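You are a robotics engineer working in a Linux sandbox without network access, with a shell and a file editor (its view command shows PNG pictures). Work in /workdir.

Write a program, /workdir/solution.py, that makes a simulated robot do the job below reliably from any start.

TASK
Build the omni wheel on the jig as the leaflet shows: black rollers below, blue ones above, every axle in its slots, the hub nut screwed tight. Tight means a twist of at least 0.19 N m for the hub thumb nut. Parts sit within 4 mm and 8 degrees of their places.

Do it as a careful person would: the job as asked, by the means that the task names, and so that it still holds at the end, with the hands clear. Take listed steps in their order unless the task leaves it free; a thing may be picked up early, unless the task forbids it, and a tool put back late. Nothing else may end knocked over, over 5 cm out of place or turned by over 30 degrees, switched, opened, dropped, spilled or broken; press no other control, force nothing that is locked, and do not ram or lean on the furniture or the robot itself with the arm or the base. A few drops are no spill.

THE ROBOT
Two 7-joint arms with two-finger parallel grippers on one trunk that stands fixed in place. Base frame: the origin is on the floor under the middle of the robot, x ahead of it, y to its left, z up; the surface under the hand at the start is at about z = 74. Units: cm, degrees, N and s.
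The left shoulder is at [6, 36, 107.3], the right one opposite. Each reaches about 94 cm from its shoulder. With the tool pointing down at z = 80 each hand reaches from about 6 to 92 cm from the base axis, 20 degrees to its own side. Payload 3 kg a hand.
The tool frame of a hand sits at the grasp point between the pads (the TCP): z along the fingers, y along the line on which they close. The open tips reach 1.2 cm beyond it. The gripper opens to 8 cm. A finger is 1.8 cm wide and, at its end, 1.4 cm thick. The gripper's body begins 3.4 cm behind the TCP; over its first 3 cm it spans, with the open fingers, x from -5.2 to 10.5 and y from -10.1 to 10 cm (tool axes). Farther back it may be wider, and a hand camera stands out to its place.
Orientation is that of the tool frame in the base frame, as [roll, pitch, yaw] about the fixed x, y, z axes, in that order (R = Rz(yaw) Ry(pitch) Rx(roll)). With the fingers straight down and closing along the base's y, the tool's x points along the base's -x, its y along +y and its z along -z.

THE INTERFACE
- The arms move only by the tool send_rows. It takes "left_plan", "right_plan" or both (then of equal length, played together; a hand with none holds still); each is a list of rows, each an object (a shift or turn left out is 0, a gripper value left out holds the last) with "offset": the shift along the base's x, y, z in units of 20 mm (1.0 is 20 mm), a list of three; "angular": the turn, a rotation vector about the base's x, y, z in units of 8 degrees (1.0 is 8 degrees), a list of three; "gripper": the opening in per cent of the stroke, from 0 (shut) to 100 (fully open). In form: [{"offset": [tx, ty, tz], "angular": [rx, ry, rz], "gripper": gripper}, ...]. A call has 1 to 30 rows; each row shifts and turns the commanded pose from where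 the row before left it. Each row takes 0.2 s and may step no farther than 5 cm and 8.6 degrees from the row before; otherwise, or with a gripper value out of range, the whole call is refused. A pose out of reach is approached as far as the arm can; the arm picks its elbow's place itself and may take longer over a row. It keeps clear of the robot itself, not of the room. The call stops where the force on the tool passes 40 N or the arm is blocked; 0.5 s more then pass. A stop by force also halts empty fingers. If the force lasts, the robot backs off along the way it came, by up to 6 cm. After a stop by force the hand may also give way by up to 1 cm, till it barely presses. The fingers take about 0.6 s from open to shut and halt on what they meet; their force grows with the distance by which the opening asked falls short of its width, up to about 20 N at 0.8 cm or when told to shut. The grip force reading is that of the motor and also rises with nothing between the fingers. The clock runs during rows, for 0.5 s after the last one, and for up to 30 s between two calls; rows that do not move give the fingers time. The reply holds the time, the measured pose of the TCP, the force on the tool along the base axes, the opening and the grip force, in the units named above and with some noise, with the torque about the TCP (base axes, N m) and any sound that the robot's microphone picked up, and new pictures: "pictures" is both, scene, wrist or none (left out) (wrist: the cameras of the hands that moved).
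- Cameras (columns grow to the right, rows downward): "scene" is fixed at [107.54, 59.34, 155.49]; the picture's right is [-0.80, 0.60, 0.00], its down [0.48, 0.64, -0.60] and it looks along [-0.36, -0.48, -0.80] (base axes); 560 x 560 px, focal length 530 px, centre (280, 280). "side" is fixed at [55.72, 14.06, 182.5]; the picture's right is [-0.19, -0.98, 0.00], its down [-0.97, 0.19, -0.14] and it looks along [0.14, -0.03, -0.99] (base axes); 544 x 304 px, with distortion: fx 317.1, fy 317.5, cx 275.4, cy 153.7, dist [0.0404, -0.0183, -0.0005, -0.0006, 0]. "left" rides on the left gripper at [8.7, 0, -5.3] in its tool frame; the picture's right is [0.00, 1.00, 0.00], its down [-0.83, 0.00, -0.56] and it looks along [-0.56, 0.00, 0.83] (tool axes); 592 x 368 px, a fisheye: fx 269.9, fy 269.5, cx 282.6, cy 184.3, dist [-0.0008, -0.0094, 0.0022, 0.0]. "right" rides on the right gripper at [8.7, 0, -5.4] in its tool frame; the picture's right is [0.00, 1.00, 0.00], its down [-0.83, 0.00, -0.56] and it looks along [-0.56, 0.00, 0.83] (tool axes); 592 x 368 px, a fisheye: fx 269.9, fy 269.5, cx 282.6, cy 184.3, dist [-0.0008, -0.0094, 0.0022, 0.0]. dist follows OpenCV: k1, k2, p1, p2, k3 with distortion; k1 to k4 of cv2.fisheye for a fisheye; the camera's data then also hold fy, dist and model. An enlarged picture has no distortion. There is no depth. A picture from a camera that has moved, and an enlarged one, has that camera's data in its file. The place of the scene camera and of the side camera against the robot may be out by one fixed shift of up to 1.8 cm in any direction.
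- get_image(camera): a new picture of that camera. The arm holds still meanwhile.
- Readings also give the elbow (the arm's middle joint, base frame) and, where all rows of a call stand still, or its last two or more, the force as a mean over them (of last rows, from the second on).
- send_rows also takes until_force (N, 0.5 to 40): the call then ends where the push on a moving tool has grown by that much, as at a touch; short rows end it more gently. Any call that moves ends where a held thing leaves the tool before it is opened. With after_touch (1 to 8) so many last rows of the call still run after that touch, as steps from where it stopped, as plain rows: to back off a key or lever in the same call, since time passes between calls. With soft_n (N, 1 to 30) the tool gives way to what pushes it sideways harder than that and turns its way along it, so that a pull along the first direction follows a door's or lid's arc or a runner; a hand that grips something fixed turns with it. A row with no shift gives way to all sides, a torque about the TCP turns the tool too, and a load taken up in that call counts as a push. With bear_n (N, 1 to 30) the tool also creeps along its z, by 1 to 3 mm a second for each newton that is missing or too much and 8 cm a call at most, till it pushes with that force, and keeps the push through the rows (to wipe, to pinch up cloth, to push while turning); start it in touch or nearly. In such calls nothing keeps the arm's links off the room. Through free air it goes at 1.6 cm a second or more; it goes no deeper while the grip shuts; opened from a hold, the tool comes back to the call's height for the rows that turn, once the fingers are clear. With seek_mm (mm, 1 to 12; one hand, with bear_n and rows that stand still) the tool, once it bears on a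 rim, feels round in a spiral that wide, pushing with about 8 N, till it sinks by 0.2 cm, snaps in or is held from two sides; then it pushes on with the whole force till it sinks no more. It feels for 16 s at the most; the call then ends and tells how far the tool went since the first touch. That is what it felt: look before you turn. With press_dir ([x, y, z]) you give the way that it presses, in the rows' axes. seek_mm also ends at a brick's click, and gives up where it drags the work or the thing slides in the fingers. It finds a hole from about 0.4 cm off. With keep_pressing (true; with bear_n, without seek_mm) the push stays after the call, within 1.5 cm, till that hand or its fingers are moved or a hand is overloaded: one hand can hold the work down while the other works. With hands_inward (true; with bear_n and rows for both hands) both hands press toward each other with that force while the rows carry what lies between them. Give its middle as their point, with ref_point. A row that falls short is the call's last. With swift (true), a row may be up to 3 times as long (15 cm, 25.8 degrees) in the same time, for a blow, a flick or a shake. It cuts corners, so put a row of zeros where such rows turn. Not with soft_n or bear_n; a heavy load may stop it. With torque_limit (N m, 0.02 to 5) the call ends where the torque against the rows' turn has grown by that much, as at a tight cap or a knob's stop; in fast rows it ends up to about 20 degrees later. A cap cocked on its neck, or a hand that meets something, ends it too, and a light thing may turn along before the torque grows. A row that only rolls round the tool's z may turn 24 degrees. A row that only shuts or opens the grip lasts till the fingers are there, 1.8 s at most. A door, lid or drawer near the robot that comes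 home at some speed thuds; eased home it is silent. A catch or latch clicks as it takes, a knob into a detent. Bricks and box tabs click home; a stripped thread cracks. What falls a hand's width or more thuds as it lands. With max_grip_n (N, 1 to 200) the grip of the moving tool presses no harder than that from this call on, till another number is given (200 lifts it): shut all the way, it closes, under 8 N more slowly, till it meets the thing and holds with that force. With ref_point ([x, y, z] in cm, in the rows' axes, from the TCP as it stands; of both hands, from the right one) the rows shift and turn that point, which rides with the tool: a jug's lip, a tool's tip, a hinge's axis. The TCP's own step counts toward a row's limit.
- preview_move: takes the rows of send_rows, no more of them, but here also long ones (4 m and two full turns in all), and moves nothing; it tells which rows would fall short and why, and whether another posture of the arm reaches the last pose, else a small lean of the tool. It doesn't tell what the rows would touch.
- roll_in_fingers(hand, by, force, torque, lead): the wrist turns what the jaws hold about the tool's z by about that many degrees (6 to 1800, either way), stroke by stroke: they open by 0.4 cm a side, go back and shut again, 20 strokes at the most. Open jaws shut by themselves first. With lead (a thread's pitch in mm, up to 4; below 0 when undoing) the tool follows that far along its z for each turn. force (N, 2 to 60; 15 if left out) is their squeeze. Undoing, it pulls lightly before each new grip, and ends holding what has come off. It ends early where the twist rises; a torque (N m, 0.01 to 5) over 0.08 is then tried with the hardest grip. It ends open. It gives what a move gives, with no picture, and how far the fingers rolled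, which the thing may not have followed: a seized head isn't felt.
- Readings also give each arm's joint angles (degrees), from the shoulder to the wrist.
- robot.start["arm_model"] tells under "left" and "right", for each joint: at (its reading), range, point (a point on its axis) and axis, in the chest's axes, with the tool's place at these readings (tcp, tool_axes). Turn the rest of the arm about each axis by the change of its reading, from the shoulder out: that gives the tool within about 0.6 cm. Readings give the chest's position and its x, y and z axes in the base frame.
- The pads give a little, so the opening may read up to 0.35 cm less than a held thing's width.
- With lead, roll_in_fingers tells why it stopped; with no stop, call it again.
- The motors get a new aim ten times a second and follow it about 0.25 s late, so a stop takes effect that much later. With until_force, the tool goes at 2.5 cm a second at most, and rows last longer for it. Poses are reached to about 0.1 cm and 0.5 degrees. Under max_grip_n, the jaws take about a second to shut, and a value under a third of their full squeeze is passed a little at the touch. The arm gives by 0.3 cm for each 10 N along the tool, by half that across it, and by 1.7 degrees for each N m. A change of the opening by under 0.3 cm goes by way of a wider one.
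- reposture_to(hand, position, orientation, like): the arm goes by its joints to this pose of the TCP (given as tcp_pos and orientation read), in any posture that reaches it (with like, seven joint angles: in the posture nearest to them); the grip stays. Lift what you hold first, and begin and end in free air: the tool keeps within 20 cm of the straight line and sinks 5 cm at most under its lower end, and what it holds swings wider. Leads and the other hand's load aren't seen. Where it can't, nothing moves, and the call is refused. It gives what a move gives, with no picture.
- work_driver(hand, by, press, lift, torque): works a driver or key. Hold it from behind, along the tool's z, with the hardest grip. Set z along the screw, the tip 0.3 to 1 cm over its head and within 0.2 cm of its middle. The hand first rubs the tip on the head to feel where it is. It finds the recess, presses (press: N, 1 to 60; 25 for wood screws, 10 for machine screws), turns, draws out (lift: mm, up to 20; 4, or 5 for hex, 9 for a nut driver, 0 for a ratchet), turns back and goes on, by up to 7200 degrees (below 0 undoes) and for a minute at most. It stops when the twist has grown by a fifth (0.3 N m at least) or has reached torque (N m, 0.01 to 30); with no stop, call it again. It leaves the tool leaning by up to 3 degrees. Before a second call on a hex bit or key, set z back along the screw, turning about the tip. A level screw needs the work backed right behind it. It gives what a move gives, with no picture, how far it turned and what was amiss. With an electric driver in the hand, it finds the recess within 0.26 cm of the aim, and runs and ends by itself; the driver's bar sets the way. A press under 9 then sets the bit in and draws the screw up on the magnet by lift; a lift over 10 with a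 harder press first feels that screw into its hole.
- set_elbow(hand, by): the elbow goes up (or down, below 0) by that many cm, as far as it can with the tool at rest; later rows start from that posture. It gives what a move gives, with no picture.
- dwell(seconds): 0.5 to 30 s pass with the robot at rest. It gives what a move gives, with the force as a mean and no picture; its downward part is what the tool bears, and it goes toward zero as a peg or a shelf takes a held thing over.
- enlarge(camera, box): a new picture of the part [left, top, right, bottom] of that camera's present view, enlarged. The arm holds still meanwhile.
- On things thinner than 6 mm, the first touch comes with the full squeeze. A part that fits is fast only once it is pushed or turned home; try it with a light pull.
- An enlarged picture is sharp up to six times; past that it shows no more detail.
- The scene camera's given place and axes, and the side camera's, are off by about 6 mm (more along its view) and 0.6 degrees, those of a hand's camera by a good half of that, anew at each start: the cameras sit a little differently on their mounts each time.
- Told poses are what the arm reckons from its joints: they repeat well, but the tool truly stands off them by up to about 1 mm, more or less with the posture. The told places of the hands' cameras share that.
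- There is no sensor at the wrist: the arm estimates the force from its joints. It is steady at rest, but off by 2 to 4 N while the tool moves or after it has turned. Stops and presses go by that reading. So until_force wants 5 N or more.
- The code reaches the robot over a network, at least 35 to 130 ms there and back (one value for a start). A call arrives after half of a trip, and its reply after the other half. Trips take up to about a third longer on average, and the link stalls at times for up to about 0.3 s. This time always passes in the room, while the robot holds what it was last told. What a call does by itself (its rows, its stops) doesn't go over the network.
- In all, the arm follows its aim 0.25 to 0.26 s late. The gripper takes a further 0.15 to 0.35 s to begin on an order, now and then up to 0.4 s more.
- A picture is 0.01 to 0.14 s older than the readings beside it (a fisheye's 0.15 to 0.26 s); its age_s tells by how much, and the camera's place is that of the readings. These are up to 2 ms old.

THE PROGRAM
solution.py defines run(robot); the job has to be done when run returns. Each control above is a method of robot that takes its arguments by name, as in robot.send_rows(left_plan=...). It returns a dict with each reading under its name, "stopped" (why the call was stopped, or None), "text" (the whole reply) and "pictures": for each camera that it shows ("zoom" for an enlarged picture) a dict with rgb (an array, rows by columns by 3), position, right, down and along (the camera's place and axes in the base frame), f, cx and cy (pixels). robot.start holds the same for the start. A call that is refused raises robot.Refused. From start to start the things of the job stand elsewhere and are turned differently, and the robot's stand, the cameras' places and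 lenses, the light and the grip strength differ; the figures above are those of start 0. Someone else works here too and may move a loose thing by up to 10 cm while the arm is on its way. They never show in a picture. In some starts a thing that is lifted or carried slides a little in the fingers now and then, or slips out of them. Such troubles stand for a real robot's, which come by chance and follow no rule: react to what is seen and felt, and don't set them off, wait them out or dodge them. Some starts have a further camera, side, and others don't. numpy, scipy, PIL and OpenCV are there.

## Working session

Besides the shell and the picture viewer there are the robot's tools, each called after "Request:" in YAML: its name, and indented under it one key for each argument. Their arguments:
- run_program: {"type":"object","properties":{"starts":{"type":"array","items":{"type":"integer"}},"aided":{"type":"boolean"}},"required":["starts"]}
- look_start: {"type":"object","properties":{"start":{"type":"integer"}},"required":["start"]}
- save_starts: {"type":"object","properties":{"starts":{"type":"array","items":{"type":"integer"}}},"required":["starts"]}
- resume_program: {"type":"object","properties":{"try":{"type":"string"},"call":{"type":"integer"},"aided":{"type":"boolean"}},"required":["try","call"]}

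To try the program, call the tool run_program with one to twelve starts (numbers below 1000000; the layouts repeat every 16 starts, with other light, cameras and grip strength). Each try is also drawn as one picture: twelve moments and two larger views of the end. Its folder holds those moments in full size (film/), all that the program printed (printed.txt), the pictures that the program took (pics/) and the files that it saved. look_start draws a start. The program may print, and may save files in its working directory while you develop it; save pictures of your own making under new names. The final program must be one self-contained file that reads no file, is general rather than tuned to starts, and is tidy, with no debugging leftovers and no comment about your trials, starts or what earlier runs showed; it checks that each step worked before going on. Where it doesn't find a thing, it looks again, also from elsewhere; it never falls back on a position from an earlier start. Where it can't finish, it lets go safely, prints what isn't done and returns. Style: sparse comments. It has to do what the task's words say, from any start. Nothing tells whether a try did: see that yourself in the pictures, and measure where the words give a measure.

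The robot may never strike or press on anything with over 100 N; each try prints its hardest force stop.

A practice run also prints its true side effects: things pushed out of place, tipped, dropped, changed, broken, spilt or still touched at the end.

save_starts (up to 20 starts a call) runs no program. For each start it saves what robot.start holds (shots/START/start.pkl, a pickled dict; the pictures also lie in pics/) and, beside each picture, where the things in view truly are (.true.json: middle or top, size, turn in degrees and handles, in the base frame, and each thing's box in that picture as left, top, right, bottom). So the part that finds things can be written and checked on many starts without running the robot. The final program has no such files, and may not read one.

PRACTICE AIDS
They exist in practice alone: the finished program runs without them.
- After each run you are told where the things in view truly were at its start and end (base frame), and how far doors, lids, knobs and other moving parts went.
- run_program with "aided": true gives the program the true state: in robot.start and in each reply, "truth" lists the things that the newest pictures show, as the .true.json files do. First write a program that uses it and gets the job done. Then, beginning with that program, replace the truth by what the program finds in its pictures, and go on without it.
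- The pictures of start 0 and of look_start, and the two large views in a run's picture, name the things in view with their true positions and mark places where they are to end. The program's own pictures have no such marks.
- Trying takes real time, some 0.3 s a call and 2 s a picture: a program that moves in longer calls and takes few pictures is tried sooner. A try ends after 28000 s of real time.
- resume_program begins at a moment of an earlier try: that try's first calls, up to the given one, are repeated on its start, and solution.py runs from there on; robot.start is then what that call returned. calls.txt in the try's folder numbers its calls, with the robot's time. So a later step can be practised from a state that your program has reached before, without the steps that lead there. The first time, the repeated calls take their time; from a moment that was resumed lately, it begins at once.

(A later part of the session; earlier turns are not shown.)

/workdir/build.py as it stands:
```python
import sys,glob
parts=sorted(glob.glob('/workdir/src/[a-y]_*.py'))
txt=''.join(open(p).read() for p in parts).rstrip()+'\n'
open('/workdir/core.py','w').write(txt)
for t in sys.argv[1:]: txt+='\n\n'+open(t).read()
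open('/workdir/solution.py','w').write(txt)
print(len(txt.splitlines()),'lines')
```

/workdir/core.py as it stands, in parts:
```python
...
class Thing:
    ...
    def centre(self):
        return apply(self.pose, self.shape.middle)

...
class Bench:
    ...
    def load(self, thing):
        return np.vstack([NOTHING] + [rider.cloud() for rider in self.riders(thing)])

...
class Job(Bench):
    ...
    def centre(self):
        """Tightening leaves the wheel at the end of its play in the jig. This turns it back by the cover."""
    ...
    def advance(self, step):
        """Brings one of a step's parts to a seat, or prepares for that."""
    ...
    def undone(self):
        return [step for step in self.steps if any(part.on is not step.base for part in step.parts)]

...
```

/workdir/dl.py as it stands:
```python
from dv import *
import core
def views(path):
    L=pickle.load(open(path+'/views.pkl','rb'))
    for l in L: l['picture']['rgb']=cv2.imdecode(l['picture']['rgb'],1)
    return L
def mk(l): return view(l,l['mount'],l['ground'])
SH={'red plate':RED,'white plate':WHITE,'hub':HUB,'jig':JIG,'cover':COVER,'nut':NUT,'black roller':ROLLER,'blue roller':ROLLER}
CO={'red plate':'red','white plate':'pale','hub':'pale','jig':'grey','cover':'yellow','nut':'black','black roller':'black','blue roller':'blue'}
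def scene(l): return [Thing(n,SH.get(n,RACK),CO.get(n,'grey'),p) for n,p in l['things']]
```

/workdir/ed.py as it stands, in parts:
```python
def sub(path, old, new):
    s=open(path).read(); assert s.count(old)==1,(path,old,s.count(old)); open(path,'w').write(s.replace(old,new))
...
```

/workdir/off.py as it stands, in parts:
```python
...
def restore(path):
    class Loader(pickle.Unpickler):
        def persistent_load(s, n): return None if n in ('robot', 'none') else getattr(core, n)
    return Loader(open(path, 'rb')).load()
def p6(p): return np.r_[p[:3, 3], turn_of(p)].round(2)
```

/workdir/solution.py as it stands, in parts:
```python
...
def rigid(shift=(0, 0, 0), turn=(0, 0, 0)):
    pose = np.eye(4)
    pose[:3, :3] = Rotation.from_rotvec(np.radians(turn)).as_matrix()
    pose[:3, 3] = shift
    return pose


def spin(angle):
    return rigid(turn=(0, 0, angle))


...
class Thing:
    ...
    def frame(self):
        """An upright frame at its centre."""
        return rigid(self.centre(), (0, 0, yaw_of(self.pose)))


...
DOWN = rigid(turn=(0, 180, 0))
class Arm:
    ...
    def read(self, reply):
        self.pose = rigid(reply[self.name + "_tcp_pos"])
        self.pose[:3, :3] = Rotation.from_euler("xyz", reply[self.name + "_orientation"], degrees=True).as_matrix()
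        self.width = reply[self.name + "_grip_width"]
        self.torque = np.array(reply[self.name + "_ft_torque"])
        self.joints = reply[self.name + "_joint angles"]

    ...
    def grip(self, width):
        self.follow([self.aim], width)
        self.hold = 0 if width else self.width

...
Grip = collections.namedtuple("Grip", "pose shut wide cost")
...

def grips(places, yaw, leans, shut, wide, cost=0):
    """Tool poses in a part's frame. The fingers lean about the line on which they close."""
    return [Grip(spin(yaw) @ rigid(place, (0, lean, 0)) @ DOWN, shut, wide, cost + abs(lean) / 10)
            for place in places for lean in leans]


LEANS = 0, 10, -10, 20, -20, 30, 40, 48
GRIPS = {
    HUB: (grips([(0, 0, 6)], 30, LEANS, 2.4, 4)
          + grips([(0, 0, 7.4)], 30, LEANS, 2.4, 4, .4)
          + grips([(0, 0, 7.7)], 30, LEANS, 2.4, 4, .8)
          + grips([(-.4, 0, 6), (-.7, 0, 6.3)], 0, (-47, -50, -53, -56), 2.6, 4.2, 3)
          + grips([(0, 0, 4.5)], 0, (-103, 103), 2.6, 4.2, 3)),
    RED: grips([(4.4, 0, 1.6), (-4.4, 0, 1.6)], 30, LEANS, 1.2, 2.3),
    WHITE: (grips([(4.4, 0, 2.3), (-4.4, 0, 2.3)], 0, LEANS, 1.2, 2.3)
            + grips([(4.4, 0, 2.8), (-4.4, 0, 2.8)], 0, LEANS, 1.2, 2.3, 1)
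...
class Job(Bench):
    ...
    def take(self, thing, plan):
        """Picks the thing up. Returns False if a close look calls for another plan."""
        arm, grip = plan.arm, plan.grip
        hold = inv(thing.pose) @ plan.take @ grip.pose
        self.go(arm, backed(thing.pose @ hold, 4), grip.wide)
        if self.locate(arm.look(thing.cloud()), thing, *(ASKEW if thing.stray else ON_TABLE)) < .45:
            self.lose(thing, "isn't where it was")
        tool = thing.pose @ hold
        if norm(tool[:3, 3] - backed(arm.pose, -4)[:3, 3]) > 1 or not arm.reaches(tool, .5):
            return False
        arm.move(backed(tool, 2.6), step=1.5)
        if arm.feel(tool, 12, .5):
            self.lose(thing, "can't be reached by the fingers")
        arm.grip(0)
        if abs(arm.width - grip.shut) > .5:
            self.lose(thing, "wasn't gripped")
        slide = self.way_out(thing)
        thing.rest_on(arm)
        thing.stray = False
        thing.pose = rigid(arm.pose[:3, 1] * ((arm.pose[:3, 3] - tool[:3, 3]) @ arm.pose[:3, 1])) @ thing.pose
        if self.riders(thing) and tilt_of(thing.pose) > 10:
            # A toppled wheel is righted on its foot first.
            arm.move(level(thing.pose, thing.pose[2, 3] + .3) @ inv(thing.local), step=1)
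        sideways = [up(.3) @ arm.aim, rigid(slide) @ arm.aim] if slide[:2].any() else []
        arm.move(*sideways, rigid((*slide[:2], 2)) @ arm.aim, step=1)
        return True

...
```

```bash
cd /workdir && cat src/a_geometry.py && cat sweep.py && cat dev/res.py t2.py dev/log.py
```

```text
"""Builds the omni wheel on its jig: hub, red plate, black rollers, white plate, blue rollers, cover, nut.

Every part is found by fitting a model of its edges to wrist pictures. Grasps and paths are
chosen against the same models. Lengths are in cm, angles in degrees, poses are 4 x 4 matrices.
"""
import collections
import itertools

import cv2
import numpy as np
from numpy.linalg import inv, norm
from scipy.spatial import cKDTree
from scipy.spatial.transform import Rotation

TABLE = 74.0
HANDS = ("left", "right")


class Trouble(Exception):
    """A step did not go as planned."""


# ---------------------------------------------------------------- poses

def rigid(shift=(0, 0, 0), turn=(0, 0, 0)):
    pose = np.eye(4)
    pose[:3, :3] = Rotation.from_rotvec(np.radians(turn)).as_matrix()
    pose[:3, 3] = shift
    return pose


def spin(angle):
    return rigid(turn=(0, 0, angle))


def up(height):
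    return rigid((0, 0, height))


def about(point, angle):
    """A turn about the upright line through the point."""
    return rigid(point) @ spin(angle) @ rigid(-point)


def apply(pose, points):
    return points @ pose[:3, :3].T + pose[:3, 3]


def turn_of(pose):
    return np.degrees(Rotation.from_matrix(pose[:3, :3]).as_rotvec())


def yaw_of(pose):
    return np.degrees(np.arctan2(pose[1, 0], pose[0, 0]))


def tilt_of(pose):
    return np.degrees(np.arccos(np.clip(pose[2, 2], -1, 1)))


def level(pose, height=TABLE):
    return rigid((*pose[:2, 3], height), (0, 0, yaw_of(pose)))


def wrap(angle, period=360):
    return (angle + period / 2) % period - period / 2


def unit(v):
    return v / (norm(v, axis=-1, keepdims=True) + 1e-12)


def thin(points, count):
    return points[np.linspace(0, len(points) - 1, min(count, len(points))).astype(int)]


def crossing(start, end, low, high):
    """Where, from 0 to 1, each segment enters and leaves a box."""
    step = end - start + 1e-9
    a, b = (low - start) / step, (high - start) / step
    return np.maximum(np.minimum(a, b).max(-1), 0), np.minimum(np.maximum(a, b).min(-1), 1)


# ---------------------------------------------------------------- shapes

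def polar(radius, angle):
    angle = np.radians(angle)
    return np.stack([radius * np.cos(angle), radius * np.sin(angle)], -1)


def circle(radius, corners=48, start=0):
    return polar(radius, start + np.arange(corners) * 360 / corners)


def hexagon(across, start=30):
    return circle(across / np.sqrt(3), 6, start)


def repeated(half, count, start=0):
    """An outline of `count` equal sectors, from the half of one that lies above the x axis."""
    half = np.array(half, float)
    sector = np.vstack([half[::-1] * [1, -1], half])
    return np.vstack([sector @ spin(start + k * 360 / count)[:2, :2].T for k in range(count)])


def spokes(start=0, pocket=0):
    """Six spokes with a roller's gap at `start`, and axle pockets of that half width."""
    notch = [(6.4 - pocket, 2), (6.4 - pocket, 2.7), (6.4 + pocket, 2.7), (6.4 + pocket, 2)]
    half = [*polar(2.7, np.array([5.7, 17.2])), (5.6, 2.54), (5.6, 2)]
    return repeated(half + (notch if pocket else []) + [*polar(7.5, np.array([15.47, 21.3, 27.1]))], 6, start)


def rails(pockets):
    rail = [(3.1, -13.3), (3.1, 13.3), (2.1, 13.3)]
    for y in RACK_PLACES[::-1] if pockets else ():
        rail += [(2.1, y + .35), (2.75, y + .35), (2.75, y - .35), (2.1, y - .35)]
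    rail = np.array(rail + [(2.1, -13.3)])
    return rail, -rail


class Shape:
    def survey(self, points):
        """Keeps the bounds, points on the faces that look up, and a cloud for clearance checks."""
        self.low, self.high = points.min(0) - .02, points.max(0) + .02
        self.middle, self.rest = (self.low + self.high) / 2, up(-self.low[2])
        self.radius = norm(points[:, :2], axis=1).max()
        pitch = min(.5, self.radius / 8)
        grid = np.mgrid[self.low[0]:self.high[0]:pitch, self.low[1]:self.high[1]:pitch, self.high[2]:self.low[2]:-.05]
        grid = np.moveaxis(grid, 0, -1).reshape(-1, grid.shape[-1], 3)
        solid = self.inside(grid)
        self.tops = grid[np.arange(len(grid)), solid.argmax(1)][solid.any(1)]
        points = np.vstack([points, self.tops])
        self.cloud = points[np.unique(np.round(points / .3), axis=0, return_index=True)[1]]

    def hides(self, points, eye):
        enter, leave = crossing(points, eye, self.low, self.high)
        near = np.flatnonzero(enter < leave)
        share = enter[near, None] + (leave - enter)[near, None] * np.linspace(.1, 1, 36) ** 1.6
        hidden = np.zeros(len(points), bool)
        hidden[near] = self.inside(points[near, None] + share[..., None] * (eye - points[near, None])).any(1)
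        return hidden


class Stack(Shape):
    """Extruded outlines on top of each other; a layer is its top height and its outlines."""
    CELL = .025

    def __init__(self, period, step, *layers):
        self.period = period
        self.levels = np.array([0] + [layer[0] for layer in layers])
        self.half = (np.abs(np.vstack([o for layer in layers for o in layer[1:]])).max(0) / self.CELL).astype(int) + 3
        self.solid = np.zeros((len(layers) + 2, *(2 * self.half[::-1] + 1)), np.uint8)
        edges = []
        for k, (top, *outlines) in enumerate(layers):
            cv2.fillPoly(self.solid[k + 1], [np.int32((o / self.CELL + self.half) * 16 + .5) for o in outlines], 1, shift=4)
            for outline in outlines:
                edges += self.trace(outline, self.levels[k], top, step)
        points, along = np.array(edges)[:, :3], np.array(edges)[:, 3:]
        upright = along[:, 2] > 0
        first = np.where(upright[:, None], [1, 0, 0], [0, 0, 1])
        around = np.einsum("kc,cnd->nkd", circle(1, 12, 15), np.array([first, np.cross(along, first)]))
        filled = self.inside(points[:, None] + .07 * around)
        crease = (filled.sum(1) >= 1) & (filled.sum(1) <= 4 + upright)
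        self.creases = points[crease], along[crease], -unit((around * filled[..., None]).sum(1))[crease]
        self.survey(points[crease])

    @staticmethod
    def trace(outline, bottom, top, step):
        edges = []
        for before, corner, after in zip(np.roll(outline, 1, 0), outline, np.roll(outline, -1, 0)):
            side = after - corner
            count = max(1, round(norm(side) / step))
            edges += [(*(corner + side * (k + .5) / count), z, *unit(side), 0) for k in range(count) for z in (bottom, top)]
            if unit(side) @ unit(corner - before) < .8:
                count = int((top - bottom) / step)
                edges += [(*corner, bottom + (top - bottom) * (k + .5) / count, 0, 0, 1) for k in range(count)]
        return edges

    def inside(self, points):
        cell = np.clip(points[..., :2] / self.CELL + self.half + .5, 0, 2 * self.half).astype(int)
        return self.solid[np.searchsorted(self.levels, points[..., 2]), cell[..., 1], cell[..., 0]] > 0

    def edges(self, eye):
        return self.creases


class Barrel(Shape):
    """A roller with its axle along x."""
    period = 180
    END, AXLE, PIN, BELLY, TAPER = 1.9, 2.59, .235, 1.19, .24 / 1.9 ** 2

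    def __init__(self):
        x, angle = np.mgrid[-self.AXLE:self.AXLE:21j, 0:360:20].reshape(2, -1)
        self.survey(np.c_[x, polar(self.girth(x), angle)])

    def girth(self, x):
        return np.where(abs(x) <= self.END, self.BELLY - self.TAPER * x ** 2, self.PIN)

    def inside(self, points):
        return (abs(points[..., 0]) < self.AXLE) & (norm(points[..., 1:], axis=-1) < self.girth(points[..., 0]))

    def edges(self, eye):
        found = []
        for end, count in ((self.END, 40), (self.AXLE, 14)):
            rim = circle(1, count)
            for sign in (-1, 1):
                x = np.full(count, sign * end)
                found.append((np.c_[x, rim * self.girth(end)], np.c_[0 * x, -rim[:, 1], rim[:, 0]], unit(np.c_[x / end, rim])))
        for x in (np.linspace(-1.8, 1.8, 26), np.linspace(2.05, 2.45, 4), -np.linspace(2.05, 2.45, 4)):
            girth, slope = self.girth(x), np.where(abs(x) < self.END, -2 * self.TAPER * x, 0)
            cosine = (girth + slope * (eye[0] - x)) / norm(eye[1:])
            for sign in (-1, 1):
                out = polar(1, np.degrees(np.arctan2(eye[2], eye[1]) + sign * np.arccos(np.clip(cosine, -1, 1))))
                outline = np.c_[x, out * girth[:, None]]
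                along = unit(np.gradient(outline, axis=0))
                found.append([part[abs(cosine) < .9] for part in (outline, along, np.c_[0 * x, out])])
        return [np.vstack(part) for part in zip(*found)]


class Group(Shape):
    """Shapes at fixed poses, seen as one."""

    def __init__(self, period, *parts):
        self.period, self.parts = period, parts
        self.survey(np.vstack([apply(pose, shape.cloud) for shape, pose in parts]))

    def inside(self, points):
        return np.any([shape.inside(apply(inv(pose), points)) for shape, pose in self.parts], 0)

    def edges(self, eye):
        found = []
        for shape, pose in self.parts:
            points, along, out = shape.edges(apply(inv(pose), eye))
            found.append((apply(pose, points), along @ pose[:3, :3].T, out @ pose[:3, :3].T))
        return [np.vstack(part) for part in zip(*found)]


RACK_PLACES = 4.6 * (np.arange(6) - 2.5)
BORE = hexagon(2.45)
BOLTS = [circle(.41, 10) + corner for corner in circle(6.22, 4, 45)]
JIG = Stack(180, .3, (1.3, circle(7.78, 4, 45)), (1.47, circle(3), hexagon(2.46, 0), *BOLTS),
            (2.85, circle(3), hexagon(2.46, 0)), (3, circle(3), hexagon(2.77, 0)))
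SOCKET = Stack(60, .15, (2.85, circle(2.2), hexagon(2.46, 0)), (3, circle(2.2), hexagon(2.77, 0)))
RACK = Stack(180, .3, (.32, circle(np.sqrt(2), 4, 45) * [3.1, 13.3]), (1.38, *rails(False)), (1.78, *rails(True)))
HUB = Stack(60, .2, (1.6, hexagon(2.4)), (2.1, circle(2.38)), (7.2, hexagon(2.4)), (7.4, hexagon(2)), (8.7, circle(.5, 16)))
RED = Stack(60, .3, (.7, spokes(), BORE), (1.25, spokes(0, .275), BORE), (1.4, spokes(0, .425), BORE))
WHITE = Stack(60, .3, (.5, spokes(), BORE), (1.1, circle(2.7), BORE), (1.8, spokes(30), BORE),
              (2.35, spokes(30, .275), BORE), (2.5, spokes(30, .425), BORE))
COVER = Stack(60, .3, (.5, spokes(30), BORE), (1.5, circle(2.7), BORE))
KNOB = repeated(polar(np.array([2.1, 2, 1.96]), np.array([5.6, 14, 21.5])), 8)
NUT = Stack(45, .15, (.4, circle(1.1, 24), circle(.65, 20)), (1.8, KNOB, circle(.65, 20)))
ROLLER = Barrel()
RACK_SEATS = [rigid((0, y, 1.6)) for y in RACK_PLACES]
FULL_RACK = Group(180, (RACK, np.eye(4)), *[(ROLLER, seat) for seat in RACK_SEATS])
FULL_RACK.tops = FULL_RACK.tops[FULL_RACK.tops[:, 2] > 2.3]  # the rollers give it its colour
LYING = rigid((-3.7, 0, 2.79), (0, 103, 0))
LYING_HUB = Group(360, (HUB, LYING))


class Thing:
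    """A part or fixture. It follows what it is `on`: another thing or the arm that holds it."""

    def __init__(self, name, shape, colour, local=None, on=None):
        self.name, self.shape, self.colour, self.on = name, shape, colour, on
        self.local = np.eye(4) if local is None else local
        self.stray = self.relayed = self.hemmed = False

    @property
    def pose(self):
        return self.on.pose @ self.local if self.on else self.local

    @pose.setter
    def pose(self, pose):
        self.local = inv(self.on.pose) @ pose if self.on else pose

    def rest_on(self, carrier):
        pose, self.on = self.pose, carrier
        self.pose = pose

    def rides(self, carrier):
        return self.on is carrier or isinstance(self.on, Thing) and self.on.rides(carrier)

    def cloud(self):
        return apply(self.pose, self.shape.cloud)

    def centre(self):
        return apply(self.pose, self.shape.middle)

    def frame(self):
        """An upright frame at its centre."""
        return rigid(self.centre(), (0, 0, yaw_of(self.pose)))


def gripper_boxes(width):
    """Low and high corners in the tool frame: fingers and palm first, then what stands behind them."""
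    a = width / 2
    finger = [(-.9, a, -.6, .9, a + 1.45, 1.2), (-1.05, a, -2, 1.05, a + 2, -.6), (-1.05, a, -3.4, 1.05, a + 2.6, -2)]
    boxes = finger + [(x0, -y1, z0, x1, -y0, z1) for x0, y0, z0, x1, y1, z1 in finger]
    boxes += [(-2.1, -10.1, -5, 2.1, 10.1, -3.4), (-3.2, -10.1, -10.4, 3.2, 10.1, -5), (-5.2, -1.7, -8.2, -2.6, 1.7, -4.5),
              (7.2, -1.5, -8.4, 10.6, 1.5, -4.9), (2.7, -1.5, -10, 8, 1.5, -6.5), (-4.6, -9, -24, 4.6, 9, -10.4)]
    return np.array(boxes).reshape(-1, 2, 3)

import sys,glob,os
from off import *
S=pickle.load(open('snaps.pkl','rb'))
class Go(Exception): pass
def take(self,thing,plan): raise Go(plan)
Job.take=take
def state(k,idx):
    d=os.path.dirname(S[k])
    if k==3: d=glob.glob('runs/021_start51')[0]
    for p in sorted(glob.glob(d+'/state_*.pkl'),key=lambda p:int(p.split('_')[-1][:-4])):
        job=restore(p)
        if job.undone() and job.undone()[0] is job.steps[idx] and job.steps[idx].parts[0] in job.things: return job
def one(k,idx,n):
    job=state(k,idx); step=job.steps[idx]; t=step.parts[0]; home=t.pose; rng=np.random.default_rng(k*10+idx); out=[]
    for x in job.things: x.hemmed=False
    clutter=job.clutter; tree=cKDTree(job.obstacles(t)[:,:2])
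    for _ in range(400):
        if len(out)>=n: break
        a=rng.uniform(0,360); d=rng.uniform(5,10); new=rigid((*polar(d,a),0))@home
        if t is job.hub: new=rigid(new[:3,3],(0,0,a+180+rng.uniform(-35,35)))@rigid((3.7,0,0))@LYING@spin(rng.choice([0,30])+rng.uniform(-5,5))
        t.pose=new
        if tree.query(t.cloud()[:,:2])[0].min()<1: continue
        t.stray=True; t.relayed=t.hemmed=False
        if t not in job.things: job.things.append(t)
        r=min(norm((t.centre()-arm.shoulder)[:2]) for arm in job.arms); t0=time.time()
        try: job.advance(step)
        except Go as g: res=round(float(g.args[0].cost),1)
        except Trouble: res=None
        out.append((k,t.name,t.centre()[:2].round(1),round(a),round(r,1),res,round(time.time()-t0,1),t.pose))
    return out
if __name__=='__main__':
    from multiprocessing import Pool
    idxs=[int(x) for x in sys.argv[1].split(',')]; n=int(sys.argv[2])
    R=sum(Pool(2).starmap(one,[(k,i,n) for i in idxs for k in range(16)],1),[])
    pickle.dump(R,open('sweep.pkl','wb'))
    for name in dict.fromkeys(r[1] for r in R):
        Q=[r for r in R if r[1]==name]; bad=[r for r in Q if r[5] is None]
        print(name,len(Q),'failed',len(bad),'max cpu',max(r[6] for r in Q),'max r ok',max(r[4] for r in Q if r[5] is not None))
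        print('   ',' '.join('%d:(%.0f,%.0f)a%d,r%.0f'%(r[0],*r[2],r[3],r[4]) for r in bad))
def main(robot):
    job = restore(STATE, robot)
    for t in job.things + [job.hub, job.nut, job.cover, job.white, job.red] + sum(job.rollers, []):
        if not hasattr(t, 'hemmed'): t.hemmed = False
    for arm in job.arms: arm.read(robot.start); arm.aim = arm.pose
    job.survey = job.recover
    globals()['Job'] = lambda robot: job
    _run(robot)
STATE='/workdir/runs/022_start73/state_383.pkl'
def _short(job):
    while job.undone()[0] is job.steps[0]: job.advance(job.steps[0])
Job.assemble = _short
import pickle, time, traceback, os
np.set_printoptions(precision=2, suppress=True, linewidth=200)
LOGF = open('log.txt', 'w'); NOW = [0]; PIC = [0]; CALLS = [0]; TRUTH = [None]; LAST = [None]
def log(*a): LOGF.write('%4d %6.1f ' % (CALLS[0], NOW[0]) + ' '.join(str(np.round(x, 2)) if isinstance(x, (float, np.floating, np.ndarray)) else str(x) for x in a) + '\n'); LOGF.flush()
def p6(p): return np.r_[p[:3, 3], turn_of(p)].round(2)
def overlay(v, things, others, tag):
    im = np.uint8(v.rgb[:, :, ::-1]).copy()
    for t in things:
        P, A = v.edges(t, others)
        if len(P) == 0: continue
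        X = apply(t.pose, P); n, off, w = v.measure(X, A @ t.pose[:3, :3].T, 4)
        for q, o, ww in zip(v.project(X), off, w):
            cv2.circle(im, tuple(int(x) for x in q * 16), 14, (0, 255, 0) if abs(o) < 1.5 and ww > .15 else (255, 0, 255), -1, cv2.LINE_AA, 4)
    cv2.imwrite('o%03d_%s.jpg' % (v.number, tag), im)
class Spy:
    def __init__(s, robot): s.r = robot; s.start = robot.start; s.Refused = robot.Refused
    def __getattr__(s, name):
        f = getattr(s.r, name)
        def call(**k):
            r = f(**k); CALLS[0] += 1; NOW[0] = r.get('time_s', NOW[0])
            if r.get('truth'): TRUTH[0] = r['truth']
            if r.get('stopped'): log('   STOP', name, r['stopped'])
            LAST[0] = r
            for line in r['text'].split('\n'):
                if line.split(':')[0].strip() in ('sound', 'heard') or 'sound' in line.lower(): log('   SOUND', line)
            if name in ('roll_in_fingers', 'preview_move'): log('   TEXT', ' | '.join(l for l in r['text'].split('\n') if not l.startswith(('left_', 'right_', 'chest'))))
            return r
        return call
def hook(cls, name, before=None, after=None):
    f = getattr(cls, name)
    def g(self, *a, **k):
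        s = before(self, *a, **k) if before else None
        r = f(self, *a, **k)
        if after: after(self, r, s, *a, **k)
        return r
    setattr(cls, name, g)
VIEWS = []
def _view(self, r, s, picture, arm):
    PIC[0] += 1; self.number = PIC[0]
    VIEWS.append(dict(picture={k: (v if k != 'rgb' else cv2.imencode('.png', v)[1]) for k, v in picture.items()}, mount=arm.mount, tool=arm.pose, width=arm.width, ground=self.ground, things=[(t.name, t.pose) for t in JOB[0].things], truth=TRUTH[0]))
hook(View, '__init__', after=_view)
JOB = [None]
hook(Bench, '__init__', before=lambda self, robot: JOB.__setitem__(0, self))
def _loc(self, r, s, view, thing, *a, **k):
    d = thing.pose[:3, 3] - s[:3, 3]
    log('  ', 'held' if thing.on is view.arm else 'locate', view.number, thing.name, 'match', float(r), 'moved', d, turn_of(thing.pose @ inv(s)), 'at', p6(thing.pose))
    view.fitted = getattr(view, 'fitted', []) + [thing]
    overlay(view, view.fitted[-2:], self.things, 'fit')
hook(Bench, 'locate', lambda self, view, thing, *a, **k: thing.pose, _loc)
hook(Bench, 'calibrate', after=lambda self, r, s, arm, rack: log('calibrate', arm.name, float(r), p6(arm.mount), p6(rack.pose)))
hook(Bench, 'route', lambda self, *a: time.process_time(), lambda self, r, s, arm, goal, w=0: log('   route', arm.name, arm.attitude(goal).round(1), 'h', float(r[0][2, 3]), 'cpu', time.process_time() - s))
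def _follow(self, r, s, poses, width=None, first=0, **k):
    if r and not LAST[0]['stopped']: log('SHORT', LAST[0]['text'][:300].replace('\n', ' | '))
    log('     follow', self.name, len(poses), width, k, 'err', self.pose[:3, 3] - poses[-1][:3, 3], turn_of(self.pose @ inv(poses[-1])), 'w', self.width, 'F', np.array(LAST[0][self.name + '_force']), 'T', self.torque, 'j3', self.joints[2])
hook(Arm, 'follow', after=_follow)
hook(Arm, 'untwist', lambda self: log('UNTWIST', self.joints), lambda self, r, s: log('UNTWISTED', self.joints))
def _plan(self, r, s, *a, **k):
    p, t = r
    log('plan', t and t.name, p and (p.arm.name, round(p.cost, 2), p.arm.attitude(p.take @ p.grip.pose).round(1), p.arm.attitude(p.put @ p.grip.pose).round(1)), 'cpu', time.process_time() - s)
hook(Job, 'plan', lambda self, *a, **k: time.process_time(), _plan)
hook(Job, 'stopover', after=lambda self, p, s, t, *a: log('STOPOVER', t.name, p and (p.arm.name, round(p.cost, 2), p.grip.shut, p.arm.attitude(p.take @ p.grip.pose).round(1), p.arm.attitude(p.put @ p.grip.pose).round(1))))
def wrapf(name, after):
    f = globals()[name]
    def g(*a, **k):
        t = time.process_time(); r = f(*a, **k); after(r, time.process_time() - t, *a, **k); return r
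    globals()[name] = g
import sys
def caller(n=3): return sys._getframe(n).f_code.co_name
wrapf('offset', lambda r, t, thing, seat: log('RESULT' if caller() == 'put' else 'SITS ' + caller(4), thing.name, np.array(r)))
def _found(tag):
    def after(r, t, views, thing, others, *a):
        if tag == 'settle' and caller() == 'find': return
        log(tag.upper(), [v.number for v in views], thing.name, 'lying' * (thing.shape is LYING_HUB), float(r), 'edge', float(edge_match(views, thing, others)), 'col', float(colour_match(views, thing, others)), p6(thing.pose), 'cpu', t)
        for v in views if caller() != 'survey' else (): overlay(v, [thing], others, tag)
    return after
wrapf('find', _found('find')); wrapf('settle', _found('settle'))
hook(Job, 'filled', after=lambda self, r, s, views, probe, others: log('FILLED', float(r), float(edge_match(views, probe, others)), float(colour_match(views, probe, others))))
hook(Job, 'read_socket', after=lambda self, r, s: log('socket', p6(self.jig.pose)))
for _n in ('turn_wheel', 'relay', 'recover', 'inspect', 'set_aside', 'lower_wheel', 'finish'): hook(Job, _n, lambda self, *a, _n=_n: log(_n.upper()))
hook(Job, 'tighten', after=lambda self, r, s, *a: log('TWIST', r))
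_T = Trouble.__init__
Trouble.__init__ = lambda self, *a: (log('TROUBLE', *a), _T(self, *a))[1]
SHARED = {n: v for n, v in list(globals().items()) if isinstance(v, Shape) or isinstance(v, type) and v.__module__ == __name__}
class Saver(pickle.Pickler):
    def persistent_id(s, o):
        if isinstance(o, Spy): return 'robot'
        if isinstance(o, View): return 'none'
        if isinstance(o, (Shape, type)): return next((n for n, v in SHARED.items() if v is o), None)
def snap(job):
    Saver(open('state_%d.pkl' % CALLS[0], 'wb'), 2).dump(job); log('SNAP', CALLS[0])
def restore(path, robot):
    class Loader(pickle.Unpickler):
        def persistent_load(s, n): return robot if n == 'robot' else None if n == 'none' else SHARED[n]
    job = JOB[0] = Loader(open(path, 'rb')).load(); CALLS[0] = int(path.split('_')[-1][:-4])
    return job
hook(Job, 'screw', lambda self: snap(self))
hook(Job, 'recover', lambda self: snap(self))
hook(Job, 'thread_left', after=lambda self, r, s, arm: log('LEFT', r, p6(self.nut.local)))
hook(Job, 'advance', lambda self, *a: snap(self))
_run = run
def main(robot): _run(robot)
def run(robot):
    try: main(Spy(robot))
    except Exception: log(traceback.format_exc()); print(traceback.format_exc()[-130:])
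    pickle.dump(VIEWS, open('views.pkl', 'wb'))
```

```bash
cd /workdir && cat src/c_arms.py src/e_bench.py; cat off.py; ls runs/027_start520019
```

```text
# ---------------------------------------------------------------- arms

DOWN = rigid(turn=(0, 180, 0))


class Arm:
    """One arm: what it can reach, its moves and its camera."""
    SPAN, WRIST, CRANK = 71.93, 20.7, 8.8

    def __init__(self, robot, name):
        self.robot, self.name = robot, name
        self.side = 1 if name == "left" else -1
        start = robot.start
        self.shoulder = np.array(start["chest position"]) + start["arm_model"][name]["point"][0]
        self.read(start)
        self.aim, self.hold = self.pose, 0
        lens = start["pictures"][name]
        self.lens = lens["f"], np.array([lens["cx"], lens["cy"]])
        self.camera = inv(self.pose) @ camera_pose(lens)
        self.mount, self.ground = np.eye(4), None

    def read(self, reply):
        self.pose = rigid(reply[self.name + "_tcp_pos"])
        self.pose[:3, :3] = Rotation.from_euler("xyz", reply[self.name + "_orientation"], degrees=True).as_matrix()
        self.width = reply[self.name + "_grip_width"]
        self.torque = np.array(reply[self.name + "_ft_torque"])
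        self.joints = reply[self.name + "_joint angles"]

    def attitude(self, pose):
        """Place, lean and roll of a tool pose; the roll is counted from the middle of the last joint's range."""
        axis = np.cross((0, 0, -1), pose[:3, 2])
        lean = unit(axis) * tilt_of(pose @ DOWN)
        heading = self.heading(pose[:3, 3])
        return np.r_[pose[:3, 3], lean[:2], wrap(yaw_of(rigid(turn=-lean) @ pose @ DOWN) - heading)]

    def heading(self, place):
        way = place - self.shoulder
        return np.degrees(np.arctan2(way[1], way[0])) - 45 * self.side

    def posed(self, attitude):
        return rigid(attitude[:3], (*attitude[3:5], 0)) @ spin(attitude[5] + self.heading(attitude[:3])) @ DOWN

    def slack(self, pose):
        """How much farther the arm could stretch at that pose."""
        way = pose[:3, 3] - self.WRIST * pose[:3, 2] - self.shoulder
        along = way @ pose[:3, 2]
        return self.SPAN - np.hypot(along, norm(way - along * pose[:3, 2]) - self.CRANK)

    def reaches(self, pose, spare=1):
        return self.slack(pose) > .6 * spare and abs(self.attitude(pose)[5]) < 152 - 7 * spare

    def within(self, pose):
        """The pose, drawn toward the shoulder if it is out of reach."""
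        while self.slack(pose) < .5:
            pose = rigid(.2 * unit(self.shoulder - pose[:3, 3]) * (1, 1, .1)) @ pose
        return pose

    def between(self, start, end, step, ease=True):
        """Poses up to the end, no farther apart than the step or than a row may turn."""
        a, b = self.attitude(start), self.attitude(end)
        distance = norm(b[:3] - a[:3])
        count = int(distance / step) + 1
        while True:
            paces = np.r_[.3, np.ones(count), .5, .2] if ease and (count > 1 or distance > .5) else np.ones(count)
            poses = [self.posed(a + (b - a) * share) for share in np.cumsum(paces) / paces.sum()]
            if max(norm(turn_of(p @ inv(q))) for p, q in zip(poses, [start] + poses)) < 8.3:
                return poses
            count += 1

    def follow(self, poses, width=None, first=0, **options):
        """Sends the tool through the poses, one a row; the fingers act from row `first`. Returns whether it stopped."""
        steps = zip([self.aim] + poses, poses)
        rows = [{"offset": list((b[:3, 3] - a[:3, 3]) / 2), "angular": list(turn_of(b @ inv(a)) / 8)} for a, b in steps]
        if width is not None:
            self.hold = 0
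            for row in rows[first:]:
                row["gripper"] = float(np.clip(width / .08, 0, 100))
        for k in range(0, len(rows), 30):
            reply = self.robot.send_rows(**{self.name + "_plan": rows[k:k + 30]}, **options)
            self.read(reply)
            self.aim = poses[k:k + 30][-1]
            error = inv(self.aim) @ self.pose
            stopped = bool(reply["stopped"]) or norm(error[:3, 3]) > 1.6 or norm(turn_of(error)) > 5
            if stopped:
                self.aim = self.pose
            if self.width < self.hold - .5:
                self.hold = 0
                raise Trouble("a part slipped from the %s hand" % self.name)
            if stopped:
                return True
        return False

    def move(self, *goals, step=4, width=None):
        """A move through free air. The aim is then drawn toward the reading, as it drifts."""
        legs = [self.between(start, goal, step) for start, goal in zip((self.aim, *goals), goals)]
        if self.follow(sum(legs, []) + legs[-1][-1:], width, len(legs[0])):
            raise Trouble("the %s hand was stopped on its way" % self.name)
        error = inv(self.aim) @ self.pose
        self.aim = self.aim @ rigid(.6 * error[:3, 3], .4 * turn_of(error))

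    def feel(self, goal, force, step=.3):
        """A slow move that ends at a touch. Returns whether there was one."""
        return self.follow(self.between(self.aim, goal, step, ease=False), until_force=force)

    def turn(self, point, angle, pace=8, lead=0, **options):
        """Goes round the upright line through the point, rising by the lead for each full turn."""
        angles = np.linspace(0, angle, int(abs(angle) / pace) + 2)[1:]
        return self.follow([up(lead * a / 360) @ about(point, a) @ self.aim for a in angles], **options)

    def grip(self, width):
        self.follow([self.aim], width)
        self.hold = 0 if width else self.width

    def twisted(self):
        return abs(self.joints[2]) > 70

    def untwist(self):
        """Takes the same pose with the elbow straight up."""
        angles = Rotation.from_matrix(self.pose[:3, :3]).as_euler("xyz", degrees=True)
        self.read(self.robot.reposture_to(hand=self.name, position=list(self.pose[:3, 3]), orientation=list(angles),
                                          like=[-25, 15, 0, 110, 0, 50, -25]))
        self.aim = self.pose

    def looking_at(self, point, distance, roll=0, lean=0):
        """The tool pose from which the camera sees the point straight ahead; unrolled, it looks from the shoulder."""
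        pose = rigid(turn=(0, lean, 0)) @ spin(self.heading(point) + (45 + roll) * self.side) @ DOWN
        return self.within(rigid(point - apply(pose @ self.camera, np.array([0, 0, distance]))) @ pose)

    def look(self, points, margin=1.15):
        """An enlarged picture that takes in the points."""
        local = apply(inv(self.pose @ self.camera @ self.mount), np.asarray(points))
        flat = np.clip(local[:, :2] / np.maximum(local[:, 2:], 1), -1.3, 1.3)
        middle, half = (flat.max(0) + flat.min(0)) / 2, max(np.ptp(flat, axis=0).max() / 2 * margin, .2)
        ends = middle + [(-half, 0), (half, 0)]
        ends = self.lens[1] + self.lens[0] * unit(ends) * np.arctan(norm(ends, axis=1))[:, None]
        row = np.clip(ends[:, 1].mean(), 10, 358)
        box = np.clip(ends[0, 0], 0, 560), row - 10, np.clip(ends[1, 0], 32, 592), row + 10
        picture = self.robot.enlarge(camera=self.name, box=[int(x) for x in box])["pictures"]["zoom"]
        view = View(picture, self)
        self.ground = view.ground
        return view


# ---------------------------------------------------------------- the bench

# How far to search for a thing and how far it may be off: shifts and turns.
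ON_TABLE = (1, 1, 0, 0, 0, 12), (1, 1, .06, .2, .2, 6)
ASKEW = (.8, .8, 0, 0, 0, 10), (1, 1, .15, 2, 2, 6)
BOLTED = (.4, .4, 0, 0, 0, 0), (.3, .3, .1, .2, .2, 1)
ON_HUB = (.4, .4, .3, 3, 3, 2), (.3, .3, .2, 1.5, 1.5, 2)
IN_SEAT = (.3, .3, .3, 0, 0, 3), (.2, .2, .3, 3, 3, 3)
ON_THREAD = (.2, .2, .3, 0, 0, 22), (.1, .1, .3, 2, 2, 8)
IN_HAND = (.6, .12, .6, 0, 10, 2), (.4, .15, .4, 2, 8, 3)
FAIR = .4


class Bench:
    """Knows what stands where, and moves the arms among it."""

    def __init__(self, robot):
        self.arms = [Arm(robot, name) for name in HANDS]
        self.things, self.clutter, self.floor = [], NOTHING, None

    def riders(self, thing):
        return [other for other in self.things if other.rides(thing)]

    def load(self, thing):
        return np.vstack([NOTHING] + [rider.cloud() for rider in self.riders(thing)])

    def obstacles(self, *moving):
        staying = [t for t in self.things if not any(t is carrier or t.rides(carrier) for carrier in moving)]
        return np.vstack([self.clutter] + [thing.cloud() for thing in staying])

    def route(self, arm, goal, width=0):
        """The lowest way up, over and down on which the hand and its load stay clear."""
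        points, width = self.obstacles(arm), max(width, arm.width)
        load = [apply(inv(arm.pose), thin(thing.cloud(), 400)) for thing in self.riders(arm)]
        tree = cKDTree(points if load else np.zeros((1, 3)))

        def clear(tool):
            carried = apply(tool, np.vstack(load or [[0, 0, -9]]))
            return room(tool, width, points) > .7 and carried[:, 2].min() > TABLE + 3.2 and tree.query(carried)[0].min() > 1.1

        lowest = max(arm.aim[2, 3], goal[2, 3], 0 if load else TABLE + 13)
        for height in np.arange(lowest, max(lowest + 1, 116)):
            corners = [arm.within(up(height - pose[2, 3]) @ pose) for pose in (arm.aim, goal)]
            if all(clear(tool) for tool in arm.between(*corners, 1.5, ease=False)):
                return [*corners, arm.within(goal)]
        raise Trouble("no clear way for the %s hand" % arm.name)

    def way_out(self, thing):
        """The shortest slide, just off the ground, after which nothing overhangs the thing."""
        cloud, points = thing.cloud(), self.obstacles(thing)
        roof, around = cKDTree(points[points[:, 2] > cloud[:, 2].max() + .3, :2]), cKDTree(points)
        for distance, way in itertools.product(np.arange(0, 8, .5), circle(1, 16)):
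            slide = np.r_[distance * way, .3]
            if roof.query(cloud[:, :2] + slide[:2])[0].min() > .5:
                if not distance or all(around.query(cloud + slide * (k, k, 1))[0].min() > .3 for k in (.5, 1)):
                    return slide
        return np.array([0, 0, .3])

    def park(self, arm):
        spot = rigid((61, 62 * arm.side, 100)) @ DOWN
        if norm(arm.aim[:3, 3] - spot[:3, 3]) > 1:
            arm.move(*self.route(arm, spot))
        if arm.twisted():
            arm.move(up(12) @ spot)
            arm.untwist()
            arm.move(spot)

    def go(self, arm, goal, width=None):
        for other in self.arms:
            if other is not arm or arm.twisted() and not self.riders(arm):
                self.park(other)
        arm.move(*self.route(arm, goal, width or 0), width=width)

    def overview(self, x=62, height=100):
        views = []
        for arm in self.arms:
            for y in (36 * arm.side, 10 * arm.side):
                self.go(arm, rigid((x, y, height)) @ DOWN, 8)
                views.append(arm.look([(far, y + side, TABLE) for far in (58, 98) for side in (-22, 22)], 1))
        return views

    def look_round(self, place, radius, rolls=(50, -50)):
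        """Pictures of what lies within the radius of a place, one for each roll of the nearer hand."""
        arm, points, views = min(self.arms, key=lambda arm: norm(place - arm.shoulder)), self.obstacles(), []
        for roll in rolls:
            tool = arm.looking_at(place, 14 + radius, roll)
            while room(tool, 8, points) < 1.5:
                tool = arm.within(rigid((-.5, 0, 1)) @ tool)
            self.go(arm, tool, 8)
            views.append(arm.look(place + np.c_[circle(radius, 8), np.zeros(8)], 1))
        return views

    def calibrate(self, arm, rack):
        """Finds how the camera sits on the hand, from four sides of a rack. Returns the poorest match."""
        middle, start, views = rack.centre(), rack.pose, []
        for roll, lean in ((70, 0), (0, 20), (-70, 0), (-160, -20)):
            self.go(arm, arm.looking_at(middle + (3, 0, 0), 24, roll, lean))
            view = arm.look(middle + np.array([(0, 13, 0), (0, -13, 0), (14, 0, 0), (-4, 0, 0)]), 1)
            for span in ((1.5, 1.5, .75, 0, 0, 2), (.36, .36, .36, 0, 0, .7)):
                seek([view], rack, self.things, rack.frame(), span)
            fit([view], {rack: (rack.frame(), (1, 1, 1, 1, 1, 3))}, self.things, (.15, .12, .08, .08))
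            view.eye, rack.pose = start @ inv(rack.pose) @ view.eye, start
            views.append(view)
        spread = {rack: (rack.frame(), (1, 1, .1, .05, .05, 3))}
        arm.mount = fit(views, spread, self.things, (.1, .1, .08, .08, .06, .06), arm.mount)
        return min(edge_match([view], rack, self.things) for view in views)

    def locate(self, view, thing, span, spread):
        """Corrects a pose from one picture, searching ever wider. Returns the match, or 0 if the thing isn't seen."""
        start, frame = thing.pose, view.tool if thing.on is view.arm else thing.frame()
        best = FAIR, 0, start
        for width in range(3):
            thing.pose = start
            if width:
                seek([view], thing, self.things, frame, width * np.array(span))
                fit([view], {thing: (frame, spread)}, self.things, (.25, .2, .2, .15, .15))
            fit([view], {thing: (frame, spread)}, self.things, (.15, .12, .08, .06, .06))
            match = edge_match([view], thing, self.things)
            best = max(best, (match - .04 * width, match, thing.pose), key=lambda found: found[0])
            if match > .75:
                break
        _, match, thing.pose = best
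        return match
# offline helper: load a snapshot and the views of a run
import pickle, core, cv2, numpy as np, time
from core import *
from dl import views, mk
from dv import draw
np.set_printoptions(precision=2, suppress=True, linewidth=200)
def restore(path):
    class Loader(pickle.Unpickler):
        def persistent_load(s, n): return None if n in ('robot', 'none') else getattr(core, n)
    return Loader(open(path, 'rb')).load()
def p6(p): return np.r_[p[:3, 3], turn_of(p)].round(2)
calls.txt
film
film.png
log.txt
o002_fit.jpg
o003_fit.jpg
o004_fit.jpg
o013_fit.jpg
o014_fit.jpg
o015_find.jpg
o016_find.jpg
o017_settle.jpg
o018_settle.jpg
o019_find.jpg
o020_find.jpg
o021_settle.jpg
o022_settle.jpg
o023_find.jpg
o024_find.jpg
o025_settle.jpg
o026_settle.jpg
o027_find.jpg
o028_find.jpg
o029_settle.jpg
o030_settle.jpg
o031_find.jpg
o032_find.jpg
o033_settle.jpg
o034_settle.jpg
pics
printed.txt
solution.py
state_32.pkl
state_34.pkl
state_44.pkl
state_53.pkl
state_62.pkl
state_71.pkl
state_80.pkl
views.pkl
```

```bash
cd /workdir && cat ed.py && python3 - <<'E'
from ed import *
sub(D,'''def grips(places, yaw, leans, shut, wide, cost=0):
    """Tool poses in a part's frame. The fingers lean about the line on which they close."""
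    return [Grip(spin(yaw) @ rigid(place, (0, lean, 0)) @ DOWN, shut, wide, cost + abs(lean) / 10)
            for place in places for lean in leans]
''','''def grips(places, yaw, leans, shut, wide, cost=0):
    """Tool poses in a part's frame. The fingers lean about the line on which they close."""
    return [Grip(spin(yaw) @ rigid(place, (0, lean, 0)) @ DOWN, shut, wide, cost + abs(lean) / 10)
            for place in places for lean in leans]
''')
sub(D,'''LEANS = 0, 10, -10, 20, -20, 30, 40, 48
''','''LEANS = 0, 10, -10, 20, -20, 30, 40, 48
FLANGE_GRIPS = [Grip(spin(yaw) @ rigid((2.85, 0, 1.85), (0, 90, 0)) @ DOWN @ spin(roll), .5, 1.7, 16)
                for yaw in range(0, 60, 10) for roll in (90, -90)]
''')
sub(D,'''          + grips([(0, 0, 4.5)], 0, (-103, 103), 2.6, 4.2, 3)),
''','''          + grips([(0, 0, 4.5)], 0, (-103, 103), 2.6, 4.2, 3)
          + grips([(0, 0, 0)], 0, (-155, -140, -120, 120, 140, 155), 2.6, 4.2, 3) + FLANGE_GRIPS),
''')
sub(F,'''        if abs(arm.width - grip.shut) > .5:''','''        if abs(arm.width - grip.shut) > min(.5, .8 * grip.shut):''')
s=open('sweep.py').read().replace("rng.choice([0,30])+rng.uniform(-5,5)","rng.uniform(-3,3)").replace("res=round(float(g.args[0].cost),1)","res=(round(float(g.args[0].cost),1),g.args[0].grip.shut,round(g.args[0].grip.cost,1))")
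open('sweep.py','w').write(s)
E
python3 build.py && cp good_026.py solution.py && export OMP_NUM_THREADS=1 && (time timeout 570 python3 sweep.py 0 6) 2>&1 | tail -8
```

```text
def sub(path, old, new):
    s=open(path).read(); assert s.count(old)==1,(path,old,s.count(old)); open(path,'w').write(s.replace(old,new))
def cut(path, start, end, new):
    s=open(path).read(); a=s.index(start); b=s.index(end,a) if end else len(s); open(path,'w').write(s[:a]+new+s[b:])
A,B,C,D,E,F=['/workdir/src/'+n for n in ('a_geometry.py','b_vision.py','c_arms.py','d_plans.py','e_bench.py','f_job.py')]
1585 lines

real	9m30.011s
user	0m0.634s
sys	0m0.071s
```

```bash
cd /workdir && pkill -f sweep.py; export OMP_NUM_THREADS=1 && (time python3 sweep.py 0 6) > sweep.out 2>&1 &
sleep 5; echo started
```

```text
started
```

```bash
cd /workdir && sleep 570; cat sweep.out
```

```text
(no output)
```

```bash
cd /workdir && for i in $(seq 56); do [ -s sweep.out ] && break; sleep 10; done; cat sweep.out; ps aux | grep sweep | head
```

```text
hub 96 failed 8 max cpu 35.5 max r ok 88.3
    3:(96,-47)a282,r91 3:(96,-44)a325,r91 3:(95,-38)a56,r89 8:(98,-39)a265,r92 8:(97,-35)a47,r91 11:(93,-20)a35,r89 11:(94,-20)a23,r90 15:(91,-38)a2,r85

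real	15m56.702s
user	30m16.519s
sys	0m0.337s
agent     9630  0.0  0.0   4320  2700 ?        S    18:04   0:00 grep sweep
```

```bash
cd /workdir && export OMP_NUM_THREADS=1 && cat > t.py <<'E'
from off import *
import collections
R=pickle.load(open('sweep.pkl','rb'))
print(collections.Counter((r[5][1:] if r[5] else None) for r in R))
class Go(Exception): pass
def take(self,thing,plan): raise Go(plan)
Job.take=take
job=restore('runs/027_start520019/state_44.pkl')
print(job.hub in job.things, p6(job.hub.pose), job.hub.centre(), job.hub.stray)
if job.hub not in job.things: job.things.append(job.hub)
print([ (norm((job.hub.centre()-a.shoulder)[:2]), a.shoulder) for a in job.arms])
try: job.advance(job.steps[0])
except Go as g: print(g.args[0])
except Trouble as t: print(t)
E
python3 t.py; grep -n "SNAP\|TROUBLE\|SETTLE" runs/027_start520019/log.txt | head -20; cat dev/drop.py
```

```text
Counter({(2.6, 13.3): 44, (2.6, 8.0): 18, (0.5, 16): 15, (2.6, 15.0): 10, None: 8, (2.6, 8.6): 1})
False [ 95.11 -51.42  76.85 -68.04  85.97  53.77] [ 96.07 -47.3   75.83] True
[(np.float64(122.66135355269022), array([  6.02,  35.99, 107.3 ])), (np.float64(90.75457429043452), array([  6.02, -36.01, 107.3 ]))]
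Plan(cost=np.float64(21.189704277702447), arm=<core.Arm object at 0x7fe4f4258410>, grip=Grip(pose=array([[-0.17,  0.  , -0.98,  2.81],
       [ 0.98,  0.  , -0.17,  0.49],
       [ 0.  , -1.  , -0.  ,  1.85],
       [ 0.  ,  0.  ,  0.  ,  1.  ]]), shut=0.5, wide=1.7, cost=16), take=array([[ -0.82,   0.54,   0.22,  95.11],
       [  0.31,   0.08,   0.95, -51.42],
       [  0.49,   0.84,  -0.23,  76.85],
       [  0.  ,   0.  ,   0.  ,   1.  ]]), put=array([[  0.  ,  -1.  ,  -0.  ,  79.  ],
       [ -0.22,   0.  ,  -0.97, -34.3 ],
       [  0.97,   0.  ,  -0.22,  76.79],
       [  0.  ,   0.  ,   0.  ,   1.  ]]))
53:  32   89.1 SNAP 32
60:  34   98.3 TROUBLE the hub isn't where it was
61:  34   98.3 SNAP 34
74:  44  131.6 SETTLE [17, 18] hub  0.78 edge 0.78 col 0.76 [ 95.11 -51.42  76.85 -68.04  85.97  53.77] cpu 2.52
76:  44  131.6 SNAP 44
81:  44  131.6 TROUBLE the hub is out of reach
82:  44  131.6 SNAP 44
95:  53  170.7 SETTLE [21, 22] hub  0.78 edge 0.78 col 0.79 [ 95.15 -51.39  76.85 -67.92  86.03  53.9 ] cpu 0.05
97:  53  170.7 SNAP 53
102:  53  170.7 TROUBLE the hub is out of reach
103:  53  170.7 SNAP 53
116:  62  209.2 SETTLE [25, 26] hub  0.62 edge 0.62 col 0.76 [ 95.11 -51.41  76.86 -68.16  85.91  53.67] cpu 2.44
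118:  62  209.2 SNAP 62
123:  62  209.2 TROUBLE the hub is out of reach
124:  62  209.2 SNAP 62
137:  71  249.9 SETTLE [29, 30] hub  0.83 edge 0.83 col 0.76 [ 95.14 -51.43  76.84 -68.27  85.82  53.7 ] cpu 0.04
139:  71  249.9 SNAP 71
144:  71  249.9 TROUBLE the hub is out of reach
145:  71  249.9 SNAP 71
158:  80  287.8 SETTLE [33, 34] hub  0.82 edge 0.82 col 0.82 [ 95.13 -51.4   76.84 -68.08  85.96  53.77] cpu 0.05
DROP = {}; RNG = [None]
CHANCE = {'roller': .3, 'wheel': .3, 'other': .4}
def _rest(self, r, s, carrier):
    DROP.clear()
    if isinstance(carrier, Arm):
        kind = 'roller' if self.shape is ROLLER else 'wheel' if JOB[0].riders(self) else 'other'
        if RNG[0].random() < CHANCE[kind]:
            DROP.update(arm=carrier, rows=int(RNG[0].integers(2, 26)), name=self.name if kind != 'wheel' else kind)
hook(Thing, 'rest_on', after=_rest)
def _send(s, **k):
    send = Spy.__getattr__(s, 'send_rows')
    key = DROP and DROP['arm'].name + '_plan'
    if not DROP or key not in k or 'until_force' in k or DROP['arm'].hold < .3: return send(**k)
    rows, n, arm = k[key], DROP['rows'], DROP['arm']
    if n >= len(rows):
        DROP['rows'] -= len(rows) - 1
        return send(**k)
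    rows = [dict(r, gripper=(arm.width + .7) / .08) if i >= n else r for i, r in enumerate(rows[:n + 4])]
    r = send(**{key: rows + [{}] * 2}); log('DROP', DROP['name'], 'at', np.array(r[arm.name + '_tcp_pos'])); DROP.clear()
    return dict(send(**{key: [{'gripper': 0}]}), stopped='left the tool')
Spy.send_rows = _send
def undo(job):
    cover, nut = job.cover, job.nut
    plan = best_plan(job.arms, NUT, nut.pose, [nut.pose], job.obstacles(nut), 30); arm = plan.arm
    job.go(arm, backed(plan.take @ plan.grip.pose, 3), plan.grip.wide); job.thread_left(arm)
    arm.move(plan.take @ plan.grip.pose, step=1); arm.turn(nut.pose[:3, 3], 3)
    for target in (.22, .3, .4):
        idle = arm.torque[2]; arm.grip(0); T = []
        for _ in range(20):
            arm.turn(nut.pose[:3, 3], 1.5); T.append(idle - arm.torque[2])
            if T[-1] > target: break
        held = arm.torque[2]; arm.grip(plan.grip.wide); job.thread_left(arm)
        log('UNDO', np.array(T), 'borne', arm.torque[2] - held, 'nut yaw', yaw_of(nut.local))
    job.release(arm, plan.grip.wide)
_centre = Job.centre
def _both(job):
    _centre(job); CHANCE.update(other=0); log('UNDO start'); undo(job)
Job.centre = _both
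def main(robot):
    RNG[0] = np.random.default_rng(int(robot.start['pictures']['left']['rgb'].sum()))
    _run(robot)
```

```bash
cd /workdir && cat > t2.py <<'E'
def _short(job):
    while job.undone()[0] is job.steps[0]: job.advance(job.steps[0])
Job.assemble = _short
E
python3 build.py dev/log.py t2.py
```

```text
1697 lines
```

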